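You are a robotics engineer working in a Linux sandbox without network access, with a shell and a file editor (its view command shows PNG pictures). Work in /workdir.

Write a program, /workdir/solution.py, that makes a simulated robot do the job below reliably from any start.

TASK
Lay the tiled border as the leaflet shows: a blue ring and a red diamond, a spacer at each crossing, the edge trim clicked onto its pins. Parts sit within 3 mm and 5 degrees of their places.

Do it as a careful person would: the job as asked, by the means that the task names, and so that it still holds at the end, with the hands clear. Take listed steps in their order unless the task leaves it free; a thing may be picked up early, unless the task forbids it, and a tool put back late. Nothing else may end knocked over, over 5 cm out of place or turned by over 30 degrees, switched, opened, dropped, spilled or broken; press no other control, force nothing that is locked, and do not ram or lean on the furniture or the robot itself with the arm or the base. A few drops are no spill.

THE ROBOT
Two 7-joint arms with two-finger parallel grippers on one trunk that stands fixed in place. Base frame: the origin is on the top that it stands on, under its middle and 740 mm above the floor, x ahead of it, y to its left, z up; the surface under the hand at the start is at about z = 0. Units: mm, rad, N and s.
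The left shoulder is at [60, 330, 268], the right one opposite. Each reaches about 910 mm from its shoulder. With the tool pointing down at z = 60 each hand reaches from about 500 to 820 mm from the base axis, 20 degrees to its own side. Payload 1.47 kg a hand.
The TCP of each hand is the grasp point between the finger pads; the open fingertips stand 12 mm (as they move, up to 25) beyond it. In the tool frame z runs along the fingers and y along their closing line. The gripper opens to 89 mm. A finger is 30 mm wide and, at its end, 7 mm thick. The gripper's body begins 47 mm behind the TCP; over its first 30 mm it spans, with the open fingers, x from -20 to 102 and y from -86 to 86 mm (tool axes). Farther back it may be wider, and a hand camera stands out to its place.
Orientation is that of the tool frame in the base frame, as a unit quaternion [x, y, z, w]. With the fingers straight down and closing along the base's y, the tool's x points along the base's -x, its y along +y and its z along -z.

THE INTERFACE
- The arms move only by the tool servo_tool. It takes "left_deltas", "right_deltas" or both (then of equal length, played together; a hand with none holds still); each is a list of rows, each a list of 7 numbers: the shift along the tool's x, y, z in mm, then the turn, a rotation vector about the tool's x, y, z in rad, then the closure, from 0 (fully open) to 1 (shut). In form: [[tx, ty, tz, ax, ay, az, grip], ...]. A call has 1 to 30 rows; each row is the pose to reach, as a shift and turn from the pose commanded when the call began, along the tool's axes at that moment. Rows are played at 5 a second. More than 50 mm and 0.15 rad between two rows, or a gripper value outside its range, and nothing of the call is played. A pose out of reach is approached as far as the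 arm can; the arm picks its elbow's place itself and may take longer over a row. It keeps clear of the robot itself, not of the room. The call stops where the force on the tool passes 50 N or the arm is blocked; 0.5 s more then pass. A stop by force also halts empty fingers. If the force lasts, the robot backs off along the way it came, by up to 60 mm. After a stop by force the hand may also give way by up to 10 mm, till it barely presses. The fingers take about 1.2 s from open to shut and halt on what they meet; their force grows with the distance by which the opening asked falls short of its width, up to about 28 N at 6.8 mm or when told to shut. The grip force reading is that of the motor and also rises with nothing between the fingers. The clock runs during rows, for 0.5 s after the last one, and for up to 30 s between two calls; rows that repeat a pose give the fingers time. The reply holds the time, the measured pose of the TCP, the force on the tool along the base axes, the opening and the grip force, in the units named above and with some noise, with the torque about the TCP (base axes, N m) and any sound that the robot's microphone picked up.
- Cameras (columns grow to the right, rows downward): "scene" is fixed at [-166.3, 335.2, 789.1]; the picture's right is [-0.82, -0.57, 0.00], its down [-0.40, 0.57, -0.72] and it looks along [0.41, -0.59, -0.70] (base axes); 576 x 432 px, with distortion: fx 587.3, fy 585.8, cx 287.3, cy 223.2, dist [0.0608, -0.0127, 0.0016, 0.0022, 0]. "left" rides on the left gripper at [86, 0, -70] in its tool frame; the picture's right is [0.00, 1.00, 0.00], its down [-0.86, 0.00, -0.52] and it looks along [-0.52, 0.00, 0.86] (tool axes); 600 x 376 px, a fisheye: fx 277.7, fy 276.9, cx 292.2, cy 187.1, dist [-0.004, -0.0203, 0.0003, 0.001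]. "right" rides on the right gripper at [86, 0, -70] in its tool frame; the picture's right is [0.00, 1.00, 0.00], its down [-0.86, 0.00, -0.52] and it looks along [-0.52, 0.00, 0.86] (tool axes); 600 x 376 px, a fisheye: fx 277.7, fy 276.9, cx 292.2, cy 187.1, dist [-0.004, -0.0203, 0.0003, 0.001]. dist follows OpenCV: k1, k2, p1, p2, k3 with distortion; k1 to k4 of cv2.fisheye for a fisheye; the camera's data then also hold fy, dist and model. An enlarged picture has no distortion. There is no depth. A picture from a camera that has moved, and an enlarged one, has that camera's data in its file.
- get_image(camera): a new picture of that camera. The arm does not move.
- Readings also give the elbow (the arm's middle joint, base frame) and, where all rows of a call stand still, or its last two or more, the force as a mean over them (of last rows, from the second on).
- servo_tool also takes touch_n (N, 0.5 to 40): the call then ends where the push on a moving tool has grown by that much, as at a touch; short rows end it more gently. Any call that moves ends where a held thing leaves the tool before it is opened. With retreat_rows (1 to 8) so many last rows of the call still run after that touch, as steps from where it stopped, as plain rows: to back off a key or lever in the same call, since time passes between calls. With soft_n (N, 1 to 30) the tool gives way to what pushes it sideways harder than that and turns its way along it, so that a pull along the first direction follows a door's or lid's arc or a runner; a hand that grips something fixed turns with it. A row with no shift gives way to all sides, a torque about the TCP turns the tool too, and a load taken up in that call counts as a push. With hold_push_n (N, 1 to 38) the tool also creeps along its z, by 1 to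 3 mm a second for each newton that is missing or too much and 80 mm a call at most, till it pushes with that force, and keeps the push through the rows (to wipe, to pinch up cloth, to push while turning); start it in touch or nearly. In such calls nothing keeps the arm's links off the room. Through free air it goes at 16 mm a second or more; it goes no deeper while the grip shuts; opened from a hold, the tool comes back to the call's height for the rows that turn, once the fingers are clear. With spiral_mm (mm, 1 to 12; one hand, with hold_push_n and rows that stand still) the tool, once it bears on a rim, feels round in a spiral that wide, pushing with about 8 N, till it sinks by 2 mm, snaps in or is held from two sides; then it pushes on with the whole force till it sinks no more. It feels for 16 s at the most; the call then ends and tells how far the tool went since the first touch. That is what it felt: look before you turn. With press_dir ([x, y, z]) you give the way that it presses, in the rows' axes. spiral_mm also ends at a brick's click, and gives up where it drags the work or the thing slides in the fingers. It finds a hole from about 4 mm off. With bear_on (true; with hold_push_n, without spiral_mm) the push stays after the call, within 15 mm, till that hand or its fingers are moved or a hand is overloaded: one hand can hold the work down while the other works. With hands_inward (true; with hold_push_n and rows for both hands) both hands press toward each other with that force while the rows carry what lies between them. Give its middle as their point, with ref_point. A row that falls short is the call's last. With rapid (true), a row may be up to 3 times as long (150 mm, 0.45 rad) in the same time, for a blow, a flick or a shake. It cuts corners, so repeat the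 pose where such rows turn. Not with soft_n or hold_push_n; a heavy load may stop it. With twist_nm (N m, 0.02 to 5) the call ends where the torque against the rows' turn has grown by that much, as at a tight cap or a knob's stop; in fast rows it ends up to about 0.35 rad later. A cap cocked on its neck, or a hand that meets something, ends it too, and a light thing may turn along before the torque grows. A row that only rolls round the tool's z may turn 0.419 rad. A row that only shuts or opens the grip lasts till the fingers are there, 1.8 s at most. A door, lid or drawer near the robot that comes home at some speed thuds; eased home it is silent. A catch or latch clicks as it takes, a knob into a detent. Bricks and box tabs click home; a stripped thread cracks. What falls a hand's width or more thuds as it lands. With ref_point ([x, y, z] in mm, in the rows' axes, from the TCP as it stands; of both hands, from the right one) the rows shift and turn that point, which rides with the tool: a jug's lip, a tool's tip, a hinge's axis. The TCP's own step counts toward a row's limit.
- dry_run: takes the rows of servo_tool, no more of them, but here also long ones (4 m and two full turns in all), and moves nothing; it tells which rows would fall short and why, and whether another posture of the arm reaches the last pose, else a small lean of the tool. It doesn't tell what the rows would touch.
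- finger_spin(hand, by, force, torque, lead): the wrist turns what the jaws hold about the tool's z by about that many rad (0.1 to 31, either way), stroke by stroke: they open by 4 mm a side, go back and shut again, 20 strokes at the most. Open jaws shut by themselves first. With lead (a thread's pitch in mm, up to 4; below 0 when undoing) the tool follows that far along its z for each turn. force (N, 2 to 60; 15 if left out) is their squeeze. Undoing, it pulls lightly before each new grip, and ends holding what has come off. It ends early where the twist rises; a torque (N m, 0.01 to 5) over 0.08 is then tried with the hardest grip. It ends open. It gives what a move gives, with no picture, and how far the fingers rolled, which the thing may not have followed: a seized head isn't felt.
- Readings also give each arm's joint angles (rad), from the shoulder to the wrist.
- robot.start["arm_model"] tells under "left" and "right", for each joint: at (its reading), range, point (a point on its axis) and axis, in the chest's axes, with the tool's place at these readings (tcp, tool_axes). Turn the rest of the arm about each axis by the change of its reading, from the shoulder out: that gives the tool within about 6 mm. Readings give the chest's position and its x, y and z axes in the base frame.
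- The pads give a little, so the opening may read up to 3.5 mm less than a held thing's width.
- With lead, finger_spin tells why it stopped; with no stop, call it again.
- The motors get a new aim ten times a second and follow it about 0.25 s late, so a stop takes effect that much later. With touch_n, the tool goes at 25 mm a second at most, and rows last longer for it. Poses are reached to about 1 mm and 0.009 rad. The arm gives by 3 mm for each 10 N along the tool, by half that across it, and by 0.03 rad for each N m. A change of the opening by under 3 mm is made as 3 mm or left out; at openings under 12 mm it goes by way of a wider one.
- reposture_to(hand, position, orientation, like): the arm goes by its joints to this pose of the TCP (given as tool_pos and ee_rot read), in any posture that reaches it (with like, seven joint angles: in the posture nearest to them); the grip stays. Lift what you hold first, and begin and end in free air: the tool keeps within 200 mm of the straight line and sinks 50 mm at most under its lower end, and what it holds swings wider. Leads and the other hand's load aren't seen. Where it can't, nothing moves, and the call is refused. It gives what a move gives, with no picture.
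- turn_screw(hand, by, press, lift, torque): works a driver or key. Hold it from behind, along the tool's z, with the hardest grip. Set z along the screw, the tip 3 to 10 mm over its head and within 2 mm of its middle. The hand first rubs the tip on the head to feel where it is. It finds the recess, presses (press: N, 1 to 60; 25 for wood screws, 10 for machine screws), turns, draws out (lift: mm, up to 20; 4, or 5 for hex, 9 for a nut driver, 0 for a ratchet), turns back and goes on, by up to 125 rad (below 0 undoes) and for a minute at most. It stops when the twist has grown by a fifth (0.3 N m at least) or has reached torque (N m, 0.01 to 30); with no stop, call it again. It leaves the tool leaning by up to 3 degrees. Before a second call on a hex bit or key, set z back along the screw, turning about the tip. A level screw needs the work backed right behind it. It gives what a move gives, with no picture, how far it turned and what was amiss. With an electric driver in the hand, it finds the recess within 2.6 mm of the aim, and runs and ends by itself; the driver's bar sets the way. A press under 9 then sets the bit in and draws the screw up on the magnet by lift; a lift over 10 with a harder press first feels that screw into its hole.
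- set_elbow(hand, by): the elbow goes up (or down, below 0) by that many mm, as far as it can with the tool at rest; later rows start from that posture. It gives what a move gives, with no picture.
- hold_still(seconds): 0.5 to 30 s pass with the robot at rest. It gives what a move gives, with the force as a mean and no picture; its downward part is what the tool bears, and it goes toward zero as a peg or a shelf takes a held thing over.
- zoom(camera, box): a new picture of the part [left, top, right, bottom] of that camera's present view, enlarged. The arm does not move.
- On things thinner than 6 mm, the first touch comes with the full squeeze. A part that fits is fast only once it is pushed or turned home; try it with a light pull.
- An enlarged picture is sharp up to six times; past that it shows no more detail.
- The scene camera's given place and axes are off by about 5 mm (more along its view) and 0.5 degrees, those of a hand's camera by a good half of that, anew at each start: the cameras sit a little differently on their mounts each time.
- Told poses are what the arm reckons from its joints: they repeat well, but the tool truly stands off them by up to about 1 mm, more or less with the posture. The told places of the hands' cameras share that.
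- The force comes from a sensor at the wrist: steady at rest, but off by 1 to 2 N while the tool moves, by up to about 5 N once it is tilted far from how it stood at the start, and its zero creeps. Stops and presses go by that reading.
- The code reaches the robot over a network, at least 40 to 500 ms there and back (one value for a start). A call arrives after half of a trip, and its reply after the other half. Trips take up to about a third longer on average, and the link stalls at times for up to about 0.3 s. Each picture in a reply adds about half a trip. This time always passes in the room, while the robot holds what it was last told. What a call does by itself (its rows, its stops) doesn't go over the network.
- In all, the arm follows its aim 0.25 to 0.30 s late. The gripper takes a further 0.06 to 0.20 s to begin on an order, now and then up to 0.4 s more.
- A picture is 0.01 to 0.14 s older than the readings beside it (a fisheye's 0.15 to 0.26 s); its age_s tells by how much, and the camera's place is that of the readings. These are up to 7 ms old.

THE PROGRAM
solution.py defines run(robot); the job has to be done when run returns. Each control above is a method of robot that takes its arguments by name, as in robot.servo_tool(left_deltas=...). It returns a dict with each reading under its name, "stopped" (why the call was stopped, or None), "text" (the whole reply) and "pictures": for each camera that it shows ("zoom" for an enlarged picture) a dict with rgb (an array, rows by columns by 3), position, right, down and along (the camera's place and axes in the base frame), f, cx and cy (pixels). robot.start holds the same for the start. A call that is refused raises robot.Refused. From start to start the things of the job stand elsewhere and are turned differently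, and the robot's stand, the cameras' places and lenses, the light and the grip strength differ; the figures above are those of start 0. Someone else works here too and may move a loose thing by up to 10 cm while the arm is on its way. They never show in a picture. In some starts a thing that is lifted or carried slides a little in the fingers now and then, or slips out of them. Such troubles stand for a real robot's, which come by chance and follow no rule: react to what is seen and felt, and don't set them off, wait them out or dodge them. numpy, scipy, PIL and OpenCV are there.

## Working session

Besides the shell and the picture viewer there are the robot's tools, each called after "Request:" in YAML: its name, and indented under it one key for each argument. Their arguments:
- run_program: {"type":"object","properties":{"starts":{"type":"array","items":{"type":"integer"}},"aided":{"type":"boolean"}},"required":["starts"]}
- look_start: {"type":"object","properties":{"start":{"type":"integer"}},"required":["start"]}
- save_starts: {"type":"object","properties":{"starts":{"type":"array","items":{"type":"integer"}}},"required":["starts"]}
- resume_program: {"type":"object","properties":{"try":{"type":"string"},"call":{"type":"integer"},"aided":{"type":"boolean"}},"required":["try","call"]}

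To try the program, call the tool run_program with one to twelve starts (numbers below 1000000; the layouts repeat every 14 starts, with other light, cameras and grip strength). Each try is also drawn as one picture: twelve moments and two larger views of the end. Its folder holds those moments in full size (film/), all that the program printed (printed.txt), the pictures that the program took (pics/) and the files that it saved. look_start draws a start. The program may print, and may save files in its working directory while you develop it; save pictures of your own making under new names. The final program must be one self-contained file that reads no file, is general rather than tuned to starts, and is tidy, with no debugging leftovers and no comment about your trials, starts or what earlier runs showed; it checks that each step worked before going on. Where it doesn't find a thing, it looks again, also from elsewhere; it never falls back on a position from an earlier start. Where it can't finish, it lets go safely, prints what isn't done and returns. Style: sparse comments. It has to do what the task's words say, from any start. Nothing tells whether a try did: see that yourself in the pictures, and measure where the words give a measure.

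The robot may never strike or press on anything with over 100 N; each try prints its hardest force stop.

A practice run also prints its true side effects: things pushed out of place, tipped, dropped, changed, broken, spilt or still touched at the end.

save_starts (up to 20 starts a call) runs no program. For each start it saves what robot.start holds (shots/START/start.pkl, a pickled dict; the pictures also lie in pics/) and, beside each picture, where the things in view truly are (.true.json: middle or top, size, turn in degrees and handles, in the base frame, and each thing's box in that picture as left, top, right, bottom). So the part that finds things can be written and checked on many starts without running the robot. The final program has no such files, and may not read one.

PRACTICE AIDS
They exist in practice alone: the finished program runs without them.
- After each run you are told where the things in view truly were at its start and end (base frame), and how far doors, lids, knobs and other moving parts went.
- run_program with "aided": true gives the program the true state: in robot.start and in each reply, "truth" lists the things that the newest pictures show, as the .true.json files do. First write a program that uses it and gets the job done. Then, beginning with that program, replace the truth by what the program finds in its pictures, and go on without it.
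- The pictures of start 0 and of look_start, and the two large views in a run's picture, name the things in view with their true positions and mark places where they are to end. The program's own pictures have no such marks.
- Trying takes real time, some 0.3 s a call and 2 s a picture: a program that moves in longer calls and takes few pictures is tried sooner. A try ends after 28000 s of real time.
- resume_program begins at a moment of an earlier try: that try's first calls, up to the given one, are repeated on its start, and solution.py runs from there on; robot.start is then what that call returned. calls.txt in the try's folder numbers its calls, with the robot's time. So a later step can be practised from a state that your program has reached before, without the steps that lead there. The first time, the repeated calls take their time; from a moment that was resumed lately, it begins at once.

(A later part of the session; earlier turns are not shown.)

```bash
cd /workdir && cat src/a.py
```

```text
"""Lays the tiled border: eight tiles, three spacers and the edge trim (mm, rad, N)."""
import collections
import contextlib
import functools
import itertools

import cv2
import numpy as np
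from scipy.spatial.transform import Rotation

PI = np.pi
BED, RAIL, FACE = 12.0, 20.0, 28.0
CROSSINGS = (-53.0, 0.0, 53.0)
CAMERA_AT = np.array([86.0, 0.0, -70.0])
CAMERA_AXES = np.array([[0, 1, 0], [-0.8552, 0, -0.5184], [-0.5184, 0, 0.8552]]).T
LIGHT, BLUE, RED, GREEN, TABLE = range(5)


class Trouble(Exception):
    pass


# ---------------------------------------------------------------- geometry

def wrap(angle, period=2 * PI):
    return (angle + period / 2) % period - period / 2


def rigid(axes, at):
    T = np.eye(4)
    T[:3, :3], T[:3, 3] = axes, at
    return T


def motion(v):
    return rigid(Rotation.from_rotvec(v[3:6]).as_matrix(), v[:3])


def place(x=0.0, y=0.0, z=0.0, yaw=0.0):
    return motion(np.array([x, y, z, 0, 0, yaw], float))


def pitched(angle):
    return motion(np.array([0, 0, 0, 0, angle, 0], float))


def inv(T):
    return rigid(T[:3, :3].T, -T[:3, :3].T @ T[:3, 3])


def apply(T, points):
    return np.asarray(points, float) @ T[:3, :3].T + T[:3, 3]


def heading(T):
    return np.arctan2(T[1, 0] - T[0, 1], T[0, 0] + T[1, 1])


def lean(T):
    return np.arccos(np.clip(T[2, 2], -1, 1))


def levelled(T, z):
    return place(*T[:2, 3], z, heading(T))


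def raised(T, by):
    return place(z=by) @ T


def at_height(T, z):
    return raised(T, z - T[2, 3])


def swivelled(T, by):
    return rigid(place(yaw=by)[:3, :3] @ T[:3, :3], T[:3, 3])


def flat(T):
    return np.array([T[0, 3], T[1, 3], heading(T)])


def apart(A, B):
    return np.hypot(*(A[:2, 3] - B[:2, 3]))


def corners(lo, hi):
    return np.array(list(itertools.product(*zip(lo, hi))), float)


def lattice(lo, hi, step):
    axes = [np.linspace(a, b, int(np.ceil((b - a) / step)) + 1) for a, b in zip(lo, hi)]
    return np.stack(np.meshgrid(*axes, indexing='ij'), -1).reshape(-1, len(lo))


def ring(radius, z, n=24):
    a = np.arange(n) * 2 * PI / n
    return np.c_[radius * np.cos(a), radius * np.sin(a), np.full(n, z)]


def hidden(eye, points, boxes):
    """Which points lie behind one of the boxes (pose, low corner, high corner)."""
    out = np.zeros(points.shape[:-1], bool)
    for T, lo, hi in boxes:
        start = apply(inv(T), eye)
        way = apply(inv(T), points) - start + 1e-9
        a, b = (lo - start) / way, (hi - start) / way
        enter, leave = np.minimum(a, b).max(-1), np.maximum(a, b).min(-1)
        out |= (enter < leave) & (enter < 1) & (leave > 0)
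    return out


def distance(points, boxes):
    least = np.inf
    for T, lo, hi in boxes:
        q = (points - T[:3, 3]) @ T[:3, :3]
        least = min(least, np.sqrt((np.maximum(np.maximum(lo - q, q - hi), 0) ** 2).sum(1).min()))
    return least


def fingertip(opening):
    return np.interp(opening, [0, 15, 30, 49, 60, 70, 80, 89], [24.3, 25.2, 25.0, 23.3, 21.5, 19.2, 16.0, 12.2])


def hand_boxes(hand, opening, margin=0.0):
    """A hand's pose is an upright frame at its TCP: z up from the fingers, x away from the camera."""
    tip, half = -fingertip(opening), opening / 2
    spans = [((-38, -90, 47), (40, 90, 80))]
    for lo, hi in (((-15, half, tip), (15, half + 7.5, 30)),
                   ((-16, half + 2, tip + 17), (16, half + 15, 30)),
                   ((-20, half + 3, tip + 40), (20, half + 28, 50)),
                   ((-20, half + 3, tip + 56), (20, half + 44, 50))):
        spans += [(lo, hi), ((lo[0], -hi[1], lo[2]), (hi[0], -lo[1], hi[2]))]
    return [(hand, np.array(lo) - margin, np.array(hi) + margin) for lo, hi in spans]


# ---------------------------------------------------------------- pictures

class Camera:
    """What has been learned of a hand's camera: how it sits, and the table's tint in its eyes."""

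    def __init__(self):
        self.mount, self.table, self.margin = np.zeros(6), np.zeros(2), 5.0


class View:
    def __init__(self, picture, hand, opening, camera):
        self.lens = {k: v for k, v in picture.items() if k != 'rgb'}
        self.rgb = picture['rgb']
        u, _, v = np.linalg.svd(np.c_[picture['right'], picture['down'], picture['along']])
        self.told = rigid(u @ v, picture['position'])
        self.hand, self.opening, self.camera = hand, opening, camera
        self.shift = np.eye(4)
        r, g, b = cv2.split(cv2.GaussianBlur(self.rgb.astype(np.float32), (0, 0), 0.7))
        self.layers = [(r + g + b) / 3, b - r, r - g, g - np.maximum(r, b), 40 * np.log((g + 6) ** 2 / (r + 6) / (b + 6))]
        r, g, b = (np.log(cv2.GaussianBlur(c, (0, 0), 0.7) + 6) for c in (r, g, b))
        self.tints = cv2.merge([g - r, g - b])

    @property
    def pose(self):
        return self.shift @ self.told @ motion(self.camera.mount)

    @property
    def eye(self):
        return self.pose[:3, 3]

    def pixels(self, q):
        lens = self.lens
        if lens.get('model') == 'fisheye':
            return fisheye(lens, q)
        return q[..., :2] / np.maximum(q[..., 2:], 1.0) * lens['f'] + (lens['cx'], lens['cy'])

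    def project(self, points):
        return self.pixels(apply(inv(self.pose), points))

    def sample(self, image, uv):
        grid = uv.reshape(-1, uv.shape[-2], 2).astype(np.float32)
        out = cv2.remap(image, grid, None, cv2.INTER_LINEAR, borderMode=cv2.BORDER_REPLICATE)
        return out.reshape(uv.shape[:-1] + image.shape[2:])

    def sees(self, points, boxes=()):
        q = apply(inv(self.pose), points)
        uv = self.pixels(q)
        rows, cols = self.rgb.shape[:2]
        ok = (uv > 3).all(-1) & (uv < (cols - 4, rows - 4)).all(-1)
        ok &= q[..., 2] > 0.52 * np.linalg.norm(q, axis=-1)
        boxes = hand_boxes(self.shift @ self.hand, self.opening, self.camera.margin) + list(boxes)
        ok[ok] = ~hidden(self.eye, points[ok], boxes)
        return ok

    def colours(self, points):
        """How far each point looks like table, spacer, blue or red paint: 0 to 1."""
        a, b = np.moveaxis(self.sample(self.tints, self.project(points)) - self.camera.table, -1, 0)
        shares = {'table': (0.1 - np.hypot(a, b)) / 0.05, 'spacer': (np.minimum(a, b) - 0.1) / 0.12,
                  'blue': (a - b - 0.25) / 0.3, 'red': (-a - abs(b) - 0.2) / 0.25}
        return {name: np.clip(share, 0, 1).astype(np.float32) for name, share in shares.items()}


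def fisheye(lens, q):
    r = np.hypot(q[..., 0], q[..., 1]) + 1e-9
    a = np.arctan2(r, q[..., 2])
    a = a * np.polyval([*lens['dist'][::-1], 1], np.minimum(a, 1.3) ** 2)
    return q[..., :2] * (a / r)[..., None] * (lens['f'], lens['fy']) + (lens['cx'], lens['cy'])


# ---------------------------------------------------------------- edge models
# A row of a model: point, direction along the edge, direction across it, layer, sign of the
# layer's change across it (0: either), weight.

def stroke(a, b, across, layer, sign, weight=1.0, step=2.0):
    a, b = np.array(a, float), np.array(b, float)
    n = max(1, int(np.linalg.norm(b - a) / step))
    along = (b - a) / np.linalg.norm(b - a)
    return np.array([[*(a + (b - a) * (k + 0.5) / n), *along, *across, layer, sign, weight] for k in range(n)])


def arc(centre, radius, first, last, layer, sign, weight=1.0, step=2.0):
    n = int(radius * (last - first) / step)
    a = first + (last - first) * (np.arange(n) + 0.5) / n
    out = np.c_[np.cos(a), np.sin(a), np.zeros(n)]
    return np.c_[centre + radius * out, -out[:, 1], out[:, 0], out[:, 2], out, np.tile([layer, sign, weight], (n, 1))]


def tile_edges(colour):
    """The origin is the middle of the face; the motif grows from the corner at (25, 25)."""
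    def both(x, y0, y1, layer, sign, weight):
        return [stroke((x, y0, 0), (x, y1, 0), (np.sign(x), 0, 0), layer, sign, weight),
                stroke((y0, x, 0), (y1, x, 0), (0, np.sign(x), 0), layer, sign, weight)]
    rows = both(-25, -23, 23, LIGHT, -1, 0.6)
    if colour == 'blue':
        rows += both(25, -18, 5, BLUE, -1, 1) + both(25, 7.5, 24, LIGHT, -1, 0.6)
        rows += [arc((25, 25, 0), 19, PI + 0.05, 1.5 * PI - 0.05, BLUE, 1),
                 arc((25, 25, 0), 44, PI + 0.03, 1.5 * PI - 0.03, BLUE, -1)]
    else:
        rows += both(25, -22, 24, BLUE, 1, 1)
        rows += [stroke((23, -23, 0), (-23, 23, 0), (1, 1, 0), RED, 1),
                 stroke((24, 4, 0), (4, 24, 0), (1, 1, 0), RED, -1)]
    return np.vstack(rows)


def rim(lo, hi, z, eye, on_table, step):
    """The top edges of a grey block. Where its side faces the eye, they part grey from grey."""
    rows = []
    for k, (end, sign) in itertools.product((0, 1), ((lo, -1), (hi, 1))):
        a, b = np.array([*lo, z]) + (2, 2, 0), np.array([*hi, z]) - (2, 2, 0)
        a[k] = b[k] = end[k]
        green = on_table and (eye[k] - end[k]) * sign < 0.05 * eye[2]
        rows.append(stroke(a, b, np.eye(3)[k] * sign, *((TABLE, 1) if green else (LIGHT, 0)), 1, step))
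    return rows


def board_edges(eye):
    """The origin lies on the table under the middle crossing, with x toward the back rail."""
    rows = rim((-85, -130), (75, 130), BED, eye, True, 5)
    rows += [stroke((x, -103, RAIL), (x, 103, RAIL), (1, 0, 0), LIGHT, 0, 0.6, 4) for x in (52.15, 59.85)]
    rows += [stroke((-50, y, RAIL), (50, y, RAIL), (0, 1, 0), LIGHT, 0, 0.6, 4)
             for y in (-112.85, -105.15, 105.15, 112.85)]
    return np.vstack(rows)


def trim_edges(half, eye, on_table):
    """Its top is the narrower face and has the holes."""
    sides, ends = (rim((-half, -113), (half, 113), 0, eye, on_table, step)[k:k + 2] for k, step in ((0, 7), (2, 1.5)))
    return np.vstack(sides + ends + [arc((0, y, 0), 3, 0, 2 * PI, LIGHT, 1, 1, 0.7) for y in (-85, 85) if half == 7])


def silhouette(view, pose, parts, layer, sign, step=0.7):
    """The outline that a union of convex parts has in a view."""
    hulls, rows = [], []
    for part in parts:
        uv = view.project(apply(pose, part)).astype(np.float32)
        order = cv2.convexHull(uv, returnPoints=False)[:, 0]
        hulls.append(uv[order])
        eye = apply(inv(pose), view.eye)
        for a, b in zip(part[order], part[np.roll(order, 1)]):
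            across = np.cross(b - a, a - eye)
            across *= np.sign(across @ (a - part.mean(0))) / np.linalg.norm(across)
            rows.append(stroke(a, b, across, layer, sign, 1, step))
    rows = np.vstack(rows)
    free = np.ones(len(rows), bool)
    for gap in (0.15, 0.7):
        outside = view.project(apply(pose, rows[:, :3] + gap * rows[:, 6:9]))
        for hull in hulls:
            free &= np.array([cv2.pointPolygonTest(hull, tuple(map(float, p)), False) < 0 for p in outside])
    return rows[free]


TILES = {colour: tile_edges(colour) for colour in ('blue', 'red')}
SPACER = [corners((-10.95, -1.1, -25.45), (10.95, 1.1, -16.55)),
          corners((-1.1, -10.95, -25.45), (1.1, 10.95, -16.55)),
          np.vstack([ring(9, -16.5), ring(9, -15)]), np.vstack([ring(5, -15), ring(5, -1), ring(4, 0)])]


class Part:
    """A loose thing. Its pose is that of the middle of its top. A tile or the trim may have its 'side' or
    'back' up instead: the pose is then that face's, and from a side the top lies toward x."""
    SIZES = {'blue': (50, 50, 16), 'red': (50, 50, 16), 'spacer': (22, 22, 25.5), 'trim': (14, 226, 16)}

    def __init__(self, kind, pose, up='top'):
        self.kind = kind
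        self.lay(pose, up)

    def lay(self, pose, up):
        self.pose, self.up = pose, up
        x, y, self.height = self.SIZES[self.kind][::-1 if up == 'side' else 1]
        self.lo, self.hi = np.array([-x / 2, -y / 2, -self.height]), np.array([x / 2, y / 2, 0])

    def box(self, margin=0.0):
        return self.pose, self.lo - margin, self.hi + margin

    def lowest(self, pose):
        return apply(pose, corners(self.lo, self.hi))[:, 2].min()

    def gap(self, other):
        """How far the other's middle is from this part's outline."""
        return distance(other.middle[None], [self.box()])

    @property
    def middle(self):
        return apply(self.pose, (0, 0, -self.height / 2))

    @property
    def toppled(self):
        return self.kind == 'spacer' and lean(self.pose) > 0.7

    @property
    def width(self):
        """What the jaws close on: of a spacer its stem, or its disc when it lies on its side."""
        if self.kind == 'spacer':
            return 18 if self.toppled else 10
        return 50 if self.kind in TILES else 2 * self.hi[0]

    @property
    def grounded(self):
        return lean(self.pose) < 1e-3 and abs(self.pose[2, 3] - self.height) < 0.1

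    @property
    def ready(self):
        return self.grounded and self.up == 'top'

    def edges(self, view, on_table=False):
        if self.kind == 'spacer':
            return lambda pose: silhouette(view, pose, SPACER, GREEN, -1)
        if self.kind == 'trim':
            return lambda pose: trim_edges(self.hi[0], apply(inv(pose), view.eye), on_table)
        if self.up != 'top':
            return lambda pose: np.vstack(rim(self.lo[:2], self.hi[:2], 0, apply(inv(pose), view.eye), on_table, 1.5))
        return TILES[self.kind]


# ---------------------------------------------------------------- fitting

def find_edges(view, pose, rows, reach, boxes):
    """Looks across each model edge, `reach` mm to either side, for the step that it expects."""
    points = apply(pose, rows[:, :3])
    keep = view.sees(points, boxes)
    rows, points = rows[keep], points[keep]
    if not len(rows):
        return rows, np.zeros((0, 2)), np.zeros((0, 2)), np.zeros(0)
    uv = view.project(points)
    along = view.project(points + rows[:, 3:6] @ pose[:3, :3].T * 0.1) - uv
    along /= np.linalg.norm(along, axis=1, keepdims=True) + 1e-9
    normal = along[:, ::-1] * (1, -1)
    across = view.project(points + rows[:, 6:9] @ pose[:3, :3].T * 0.1) - uv
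    normal *= np.where((normal * across).sum(1) < 0, -1, 1)[:, None]
    scale = view.lens['f'] / np.median(np.linalg.norm(points - view.eye, axis=1))
    span = max(2.0, reach * scale)
    steps = np.arange(-np.ceil(span) - 1.5, np.ceil(span) + 1.6, 0.5)
    line = uv[:, None] + normal[:, None] * steps[:, None]
    profile, index = np.zeros(line.shape[:2]), np.arange(len(rows))
    for layer in np.unique(rows[:, 9]).astype(int):
        own = rows[:, 9] == layer
        profile[own] = sum(view.sample(view.layers[layer], line[own] + along[own, None] * k) for k in range(-2, 3)) / 5
    slope, steps = profile[:, 4:] - profile[:, :-4], steps[2:-2]
    slope = np.where(rows[:, 10:11] == 0, abs(slope), slope * rows[:, 10:11])
    peaks = (slope[:, 1:-1] >= slope[:, :-2]) & (slope[:, 1:-1] > slope[:, 2:])
    merit = peaks * np.maximum(slope[:, 1:-1], 0) * np.exp(-0.5 * (steps[1:-1] / span) ** 2)
    k = merit.argmax(1) + 1
    a, b, c = slope[index, k - 1], slope[index, k], slope[index, k + 1]
    offset = steps[k] + 0.25 * np.clip((c - a) / np.maximum(2 * b - a - c, 1e-6), -1, 1)
    strength = np.clip((merit.max(1) - 1.5) / 6, 0, 1)
    return rows, normal, uv + normal * offset[:, None], strength


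def refine(things, poses, spread, reaches, start=0.0):
    """Fits unknowns x, with prior `spread`, so that the models lie on the pictures' edges.

    things: (view, rows or a function of the pose that gives them, boxes in the way);
    poses(x): each model's pose in the base frame. Gives x and, for each thing, the share of its
    visible edges that was found and their number.
    """
    spread = np.array(spread, float)
    free = np.flatnonzero(spread)
    x = np.zeros(len(spread)) + start
    eyes = [inv(view.pose) for view, _, _ in things]

    def misfit(x):
        return np.concatenate([((thing[0].pixels(apply(eye @ T, rows[:, :3])) - uv) * normal).sum(1)
                               for thing, eye, T, (rows, normal, uv, _) in zip(things, eyes, poses(x), found)])

    for reach in reaches:
        found = [find_edges(view, T, rows(T) if callable(rows) else rows, reach, boxes)
                 for (view, rows, boxes), T in zip(things, poses(x))]
        weight = np.concatenate([rows[:, 11] * strength for rows, _, _, strength in found])
        if not weight.any():
            return x, [(0.0, 0)] * len(things)
        e = misfit(x)
        J = np.array([misfit(x + 1e-3 * spread * (np.arange(len(x)) == k)) - e for k in free]).T / 1e-3
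        now, change = x[free] / spread[free], np.zeros(len(free))
        for _ in range(6):
            left = e + J @ change
            size = max(0.6, 1.5 * np.median(abs(left[weight > 0])))
            w = weight / (1 + (left / size) ** 2) ** 1.5 / (1.5 * size) ** 2
            change = -np.linalg.solve(J.T @ (J * w[:, None]) + np.eye(len(free)), J.T @ (w * e) + now)
        x[free] += change * spread[free]
    hit = (abs(misfit(x)) < 1.6) & (np.concatenate([f[3] for f in found]) > 0.3)
    hits = np.split(hit, np.cumsum([len(f[0]) for f in found])[:-1])
    return x, [(h.mean() if len(h) else 0.0, len(h)) for h in hits]


def fit(views, part, pose, spread, reaches, boxes=(), axes=None, on_table=False):
    """A part's pose and the share of its edges found; `spread` is along `axes`, or else along its own."""
    frame = pose if axes is None else rigid(axes[:3, :3], pose[:3, 3])
    rest = inv(frame) @ pose
    x, found = refine([(view, part.edges(view, on_table), boxes) for view in views],
                      lambda x: [frame @ motion(x) @ rest] * len(views), spread, reaches)
    count = sum(n for _, n in found)
    return frame @ motion(x) @ rest, sum(share * n for share, n in found) / count if count > 20 else 0.0


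def best_fit(views, part, guesses, *args, enough=0.85, **options):
    best = (part.pose, 0.0)
    for guess in guesses:
        best = max(best, fit(views, part, guess, *args, **options), key=lambda f: f[1])
        if best[1] > enough:
            break
    return best
```

```bash
cd /workdir && cat src/b.py
```

```text
# ---------------------------------------------------------------- finding things

CELL = 2.0
GRID = np.stack(np.meshgrid(np.arange(0, 720, CELL), np.arange(-800, 340, CELL), indexing='ij'), -1)
FAR = 430.0


def level(z):
    return np.dstack([GRID, np.full(GRID.shape[:2], float(z))])


def chart(view, z, far=FAR):
    """A view's colours on the plane at height z, and where on it the view sees."""
    points = level(z)
    seen = np.linalg.norm(GRID - view.eye[:2], axis=-1) < far
    seen[seen] = view.sees(points[seen])
    return view.colours(points), seen


def footprint(box, margin):
    pose, lo, hi = box
    outline = cv2.convexHull(apply(pose, corners(lo - margin, hi + margin))[:, :2].astype(np.float32))[:, 0]
    mask = np.zeros(GRID.shape[:2], np.uint8)
    cv2.fillConvexPoly(mask, np.round((outline - GRID[0, 0])[:, ::-1] / CELL).astype(np.int32), 1)
    return mask > 0


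def blobs(mask):
    """(middle, area) of each patch."""
    _, _, stats, middles = cv2.connectedComponentsWithStats(mask.astype(np.uint8))
    return list(zip(GRID[0, 0] + middles[1:, ::-1] * CELL, stats[1:, 4] * CELL ** 2))


def match(evidence, pattern, size, yaws, least, gap):
    """Places (score, x, y, yaw), best first, where evidence (-1 to 1) agrees with pattern(x, y).
    Complex evidence tells of edges, with twice their direction as its angle."""
    rows, cols = np.nonzero(evidence.real > 0)
    if not len(rows):
        return []
    n = int(size / CELL)
    window = np.s_[max(rows.min() - n, 0):rows.max() + n, max(cols.min() - n, 0):cols.max() + n]
    u, v = np.mgrid[-n:n + 1, -n:n + 1] * CELL
    scores = []
    for yaw in yaws:
        kernel = pattern(u * np.cos(yaw) + v * np.sin(yaw), v * np.cos(yaw) - u * np.sin(yaw))
        kernel = sum(side * s / side.sum() / 2 for s in (1, -1) for side in [np.maximum(kernel * s, 0)])
        field = np.real(evidence[window] * np.exp(-2j * yaw * np.iscomplexobj(evidence))).astype(np.float32)
        scores.append(cv2.filter2D(field, -1, kernel.astype(np.float32), borderType=cv2.BORDER_CONSTANT))
    best, turn, found = np.max(scores, 0), np.argmax(scores, 0), []
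    while best.max() > least and len(found) < 12:
        at = np.unravel_index(best.argmax(), best.shape)
        found.append((best[at], *GRID[window][at], yaws[turn[at]]))
        best[np.linalg.norm(GRID[window] - GRID[window][at], axis=-1) < gap] = -1
    return found


def bareness(views, z, far=FAR):
    """How surely some view sees the table through each point at height z, and which any sees."""
    bare, known = np.zeros(GRID.shape[:2], np.float32), np.zeros(GRID.shape[:2], bool)
    for view in views:
        colours, seen = chart(view, z, far)
        bare = np.maximum(bare, cv2.blur(colours['table'] * seen, (2, 2)))
        known |= seen
    return bare, known


def learn_tint(camera, views):
    points = level(0)[50:225:4, 120:475:4].reshape(-1, 3)
    tints = np.vstack([view.sample(view.tints, view.project(points))[view.sees(points)] for view in views])
    tint = np.median(tints[tints.sum(1) > np.median(tints.sum(1))], 0)
    for _ in range(5):
        tint = np.median(tints[np.argsort(np.linalg.norm(tints - tint, axis=1))[:len(tints) // 3]], 0)
    camera.table = tint


def find_board(views):
    def pattern(x, y):
        out = np.maximum(abs(x + 5) - 80, abs(y) - 130)
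        return ((out < 0) & (out > -40)) * 1.0 - ((out > 0) & (out < 12))

    bare, known = bareness(views, BED)
    for _, x, y, yaw in match((1 - 2 * bare) * known, pattern, 175, np.radians(np.arange(-24, 25, 2)), 0.55, 100):
        return place(x, y, 0, yaw)
    return None


def calibrate(camera, views, board):
    """Fits the camera's seat and the board's pose to views of the board from several sides."""
    def poses(x):
        seat = motion(x[6:12])
        return [view.pose @ inv(view.told @ seat) @ board @ motion(x[:6] + x[12 + 6 * k:18 + 6 * k])
                for k, view in enumerate(views)]

    things = [(view, board_edges(apply(inv(board), view.eye)), ()) for view in views]
    spread = [5, 5, 0, 0, 0, 0.03] + [3] * 3 + [0.006] * 3 + ([0.4] * 3 + [0.001] * 3) * len(views)
    rims = [(view, rows[rows[:, 2] == BED], boxes) for view, rows, boxes in things]
    x, _ = refine(rims, poses, spread, (9, 6, 4, 3, 2))
    x, found = refine(things, poses, spread, (2, 1.5, 1, 1), x)
    if min(share for share, _ in found) < 0.45:
        return None
    camera.mount, camera.margin = x[6:12], 1.2
    return board @ motion(x[:6])


def paint(colour):
    def pattern(x, y):
        u, v = 25 - x, 25 - y
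        band = abs(np.hypot(u, v) - 31.5) < 12.5 if colour == 'blue' else abs(u + v - 36) < 14
        return (np.maximum(abs(x), abs(y)) < 25) * (2.0 * band - 1)
    return pattern


def find_tiles(views, allowed):
    """Tiles on the table; of several sightings the nearest counts."""
    sightings = []
    for view in views:
        colours, seen = chart(view, 16, 380)
        for colour in TILES:
            evidence = (2 * colours[colour] - 1) * (seen & allowed)
            for _, x, y, yaw in match(evidence, paint(colour), 36, np.arange(36) * PI / 18, 0.6, 35):
                tile = Part(colour, place(x, y, 16, yaw))
                tile.pose, share = fit([view], tile, tile.pose, (3, 3, 0, 0, 0, 0.1), (4, 3, 2))
                if share > 0.7:
                    sightings.append((apart(tile.pose, view.pose), tile))
    tiles = []
    for _, tile in sorted(sightings, key=lambda s: s[0]):
        if all(apart(tile.pose, other.pose) > 35 for other in tiles):
            tiles.append(tile)
    return tiles


def find_spacers(views, allowed, z=10):
    votes, voters = np.zeros(GRID.shape[:2]), np.full(GRID.shape[:2], 0.2)
    for view in views:
        colours, seen = chart(view, z)
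        votes, voters = votes + colours['spacer'] * seen, voters + seen
    return [Part('spacer', place(*middle, z + 15.5))
            for middle, area in blobs((votes / voters > 0.6) & allowed) if 100 < area < 1500]


def table_guesses(views, part, allowed):
    """Poses at which the part's upper face has bare table all round it."""
    def pattern(x, y):
        out = np.maximum(abs(x) - part.hi[0], abs(y) - part.hi[1])
        return (out < -1) * 1.0 - ((out > 1) & (out < 12))

    bare, known = bareness(views, part.height)
    evidence, yaws = (1 - 2 * bare) * (known & allowed), np.radians(np.arange(-90, 90, 2))
    return [place(x, y, part.height, yaw) for _, x, y, yaw in match(evidence, pattern, part.hi[1] + 13, yaws, 0.55, 60)]


def find_trim(views, allowed):
    for pose in table_guesses(views, Part('trim', np.eye(4)), allowed):
        trim = Part('trim', pose)
        near = sorted(views, key=lambda view: apart(view.pose, trim.pose))[:4]
        trim.pose, _ = fit(near, trim, trim.pose, (2, 4, 0, 0, 0, 0.02), (4, 3, 2), on_table=True)
        return [trim]
    return []


def tile_guesses(views, colour, allowed):
    guesses = []
    for view, z in itertools.product(views, (16, 28, 42)):
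        colours, seen = chart(view, z)
        evidence = (2 * colours[colour] - 1) * (seen & allowed)
        guesses += [(score, place(x, y, z, yaw))
                    for score, x, y, yaw in match(evidence, paint(colour), 36, np.arange(36) * PI / 18, 0.4, 25)]
    return [pose for _, pose in sorted(guesses, key=lambda g: -g[0])]


def spacer_guesses(views, allowed):
    """Standing, lying and leaning poses at each green blob."""
    spots = [raised(spacer.pose, -15.5) for z in (0, BED, FACE) for spacer in find_spacers(views, allowed, z + 10)]
    stances = [(0, 0, k * PI / 8) for k in range(4)] + [(k * PI / 6, 1.85, PI / 4) for k in range(12)]
    stances += [(k * PI / 4, tilt, roll) for tilt in (0.7, 1.3, 2.6) for roll in (0, PI / 4) for k in range(8)]
    return [spot @ place(yaw=yaw) @ pitched(tilt) @ place(z=14.5, yaw=roll)
            for yaw, tilt, roll in stances for spot in spots]


def trim_guesses(views, allowed):
    """Poses from pairs of dark spots that lie as far apart as the trim's holes."""
    guesses = []
    for view, z in itertools.product(views, range(16, 64, 3)):
        points = level(z)[allowed]
        points = points[view.sees(points)][:30000]
        if not len(points):
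            continue
        light = view.sample(view.layers[LIGHT], view.project(points[:, None] + np.vstack([(0, 0, 0), ring(5, 0, 8)])))
        dark, holes = np.log((light[:, 1:].min(1) + 10) / (light[:, 0] + 10)), []
        while dark.max() > 0.2 and len(holes) < 8:
            holes.append((dark.max(), points[dark.argmax()]))
            dark[np.linalg.norm(points - holes[-1][1], axis=1) < 8] = 0
        guesses += [(min(s, t), place(*(a + b) / 2, np.arctan2(a[0] - b[0], b[1] - a[1])))
                    for (s, a), (t, b) in itertools.combinations(holes, 2) if abs(np.linalg.norm(a - b) - 170) < 2.5]
    return [pose for _, pose in sorted(guesses, key=lambda g: -g[0])]


def outline_guesses(views, part, allowed):
    """Poses at which a view shows edges all round the part's upper face."""
    def pattern(x, y):
        u, v = abs(x) - part.hi[0], abs(y) - part.hi[1]
        return np.maximum(1 - abs(u) / 2.5, 0) * (v < -1) - np.maximum(1 - abs(v) / slack, 0) * (u < -1)

    guesses, trim = [], part.kind == 'trim'
    slack, yaws = (4, np.arange(-90, 90, 1.5)) if trim else (2.5, np.arange(0, 90 + 90 * (part.up == 'side'), 5))
    for view, z in itertools.product(views, part.height + np.array([0, 6, BED, FACE - 4])):
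        light = np.log(view.sample(cv2.blur(view.layers[LIGHT], (2, 2)), view.project(level(z))) + 10)
        slope = cv2.Sobel(light, -1, 0, 1) + 1j * cv2.Sobel(light, -1, 1, 0)
        seen = allowed.copy()
        seen[allowed] = view.sees(level(z)[allowed])
        evidence = seen * slope ** 2 / (abs(slope) ** 2 + 0.1)
        guesses += [(score, place(x, y, z, yaw))
                    for score, x, y, yaw in match(evidence, pattern, part.hi[1] + 12, np.radians(yaws), 0.3, 8)[:5]]
    return [pose for _, pose in sorted(guesses, key=lambda g: -g[0])]


def guesses_for(views, lost, others):
    """Ways in which a lost part may lie, the likelier first: (which face is up, poses)."""
    kind = lost.kind
    allowed = np.linalg.norm(GRID - lost.pose[:2, 3], axis=-1) < (260 if kind == 'trim' else 200)
    if kind == 'spacer':
        for other in others:
            allowed &= ~footprint(other.box(), 2) | (other.kind != kind)
        yield 'top', spacer_guesses(views, allowed)
    elif kind == 'trim':
        yield 'top', trim_guesses(views, allowed)[:16] + [trim.pose for trim in find_trim(views, allowed)]
    else:
        yield 'top', tile_guesses(views, kind, allowed)
    if lost.up == 'side' or lost.up == 'back' and kind in TILES:
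        yield lost.up, [lost.pose]
    for up in {'spacer': (), 'trim': ('side',)}.get(kind, ('back', 'side')):
        part = Part(kind, lost.pose, up)
        yield up, table_guesses(views, part, allowed) + outline_guesses(views, part, allowed)


def find_lost(views, lost, others, boxes):
    """The part as it now lies near its last pose, in whatever way; None where it isn't seen."""
    kin = [other for other in others if other.kind == lost.kind or other.kind in TILES and lost.kind in TILES]

    def new(pose):
        return all(np.linalg.norm(pose[:3, 3] - other.pose[:3, 3]) > 13 for other in kin)

    def plausible(part):
        if np.mean([view.sees(apply(part.pose, lattice(part.lo, part.hi, 12))).mean() for view in views]) < 0.6:
            return False
        if part.up == 'top':
            return True
        face = apply(part.pose, lattice(part.lo * (0.8, 0.8, 0), part.hi * 0.8, 5))
        colours = max(views, key=lambda view: view.sees(face).sum()).colours(face[None])
        return ((colours['blue'] + colours['red'] + colours['table']).mean() < 0.25
                and distance(apply(part.pose, lattice(part.lo + 5, part.hi - 5, 8)), boxes) > 0)

    best, most = None, 0.6
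    spread = (4, 4, 4, 0.1, 0.03, 0.05) if lost.kind == 'trim' else (4, 4, 4, 0.2, 0.2, 0.2)
    for up, guesses in guesses_for(views, lost, others):
        for guess in list(filter(new, guesses))[:200 if lost.kind == 'spacer' else 40]:
            part = Part(lost.kind, guess, up)
            part.pose, share = fit(views, part, guess, spread, (7, 5, 3, 2, 1, 0.8), on_table=part.lowest(guess) < 1)
            if up != 'top' or lost.kind == 'trim':
                share -= 0.08 + 0.015 * min(6, *abs(part.lowest(part.pose) - np.array([0, BED, FACE])))
                share -= 0.1 * (lost.kind in TILES and lean(part.pose) > 0.1)
            if share > most and new(part.pose) and plausible(part):
                best, most = part, share
            if most > 0.88:
                break
        note('  lost', lost.kind, up, len(guesses), best and show(best.pose), round(most, 2))  #DEV
        if most > 0.75:
            break
    for view in views: keep(view, [(best.edges(view, True), best.pose, ())] if best else [])  #DEV
    return best


def square(n):
    return np.ones((n, n), np.uint8)


def without_specks(mask, cells, area):
    mask = cv2.morphologyEx(mask.astype(np.uint8), cv2.MORPH_OPEN, square(cells))
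    _, labels, stats, _ = cv2.connectedComponentsWithStats(mask, connectivity=4)
    return (mask > 0) & (stats[labels, 4] * CELL ** 2 > area)


def table_map(views):
    """Where the table is bare, and where it is at all."""
    bare = cv2.morphologyEx((bareness(views, 0, 650)[0] > 0.5).astype(np.uint8), cv2.MORPH_CLOSE, square(2))
    bare = without_specks(bare, 3, 4000)
    table = np.zeros(bare.shape, np.uint8)
    cv2.fillConvexPoly(table, cv2.convexHull(np.argwhere(bare)[:, ::-1].astype(np.int32)), 1)
    table = np.maximum.accumulate(cv2.erode(table, square(5)), 0) > 0
    return bare, table


def standing(covered, behind):
    """Heights of what isn't part of the job: wide things behind x are taken as leaflet tents."""
    wide = cv2.morphologyEx((covered & (GRID[..., 0] > behind)).astype(np.uint8), cv2.MORPH_OPEN, square(33))
    wide = cv2.dilate(wide, square(5)) & covered
    depth = np.cumsum(wide, 0) * CELL
    return np.where(wide > 0, np.clip(10 + 2.9 * depth, 10, 280), 60.0 * covered)
```

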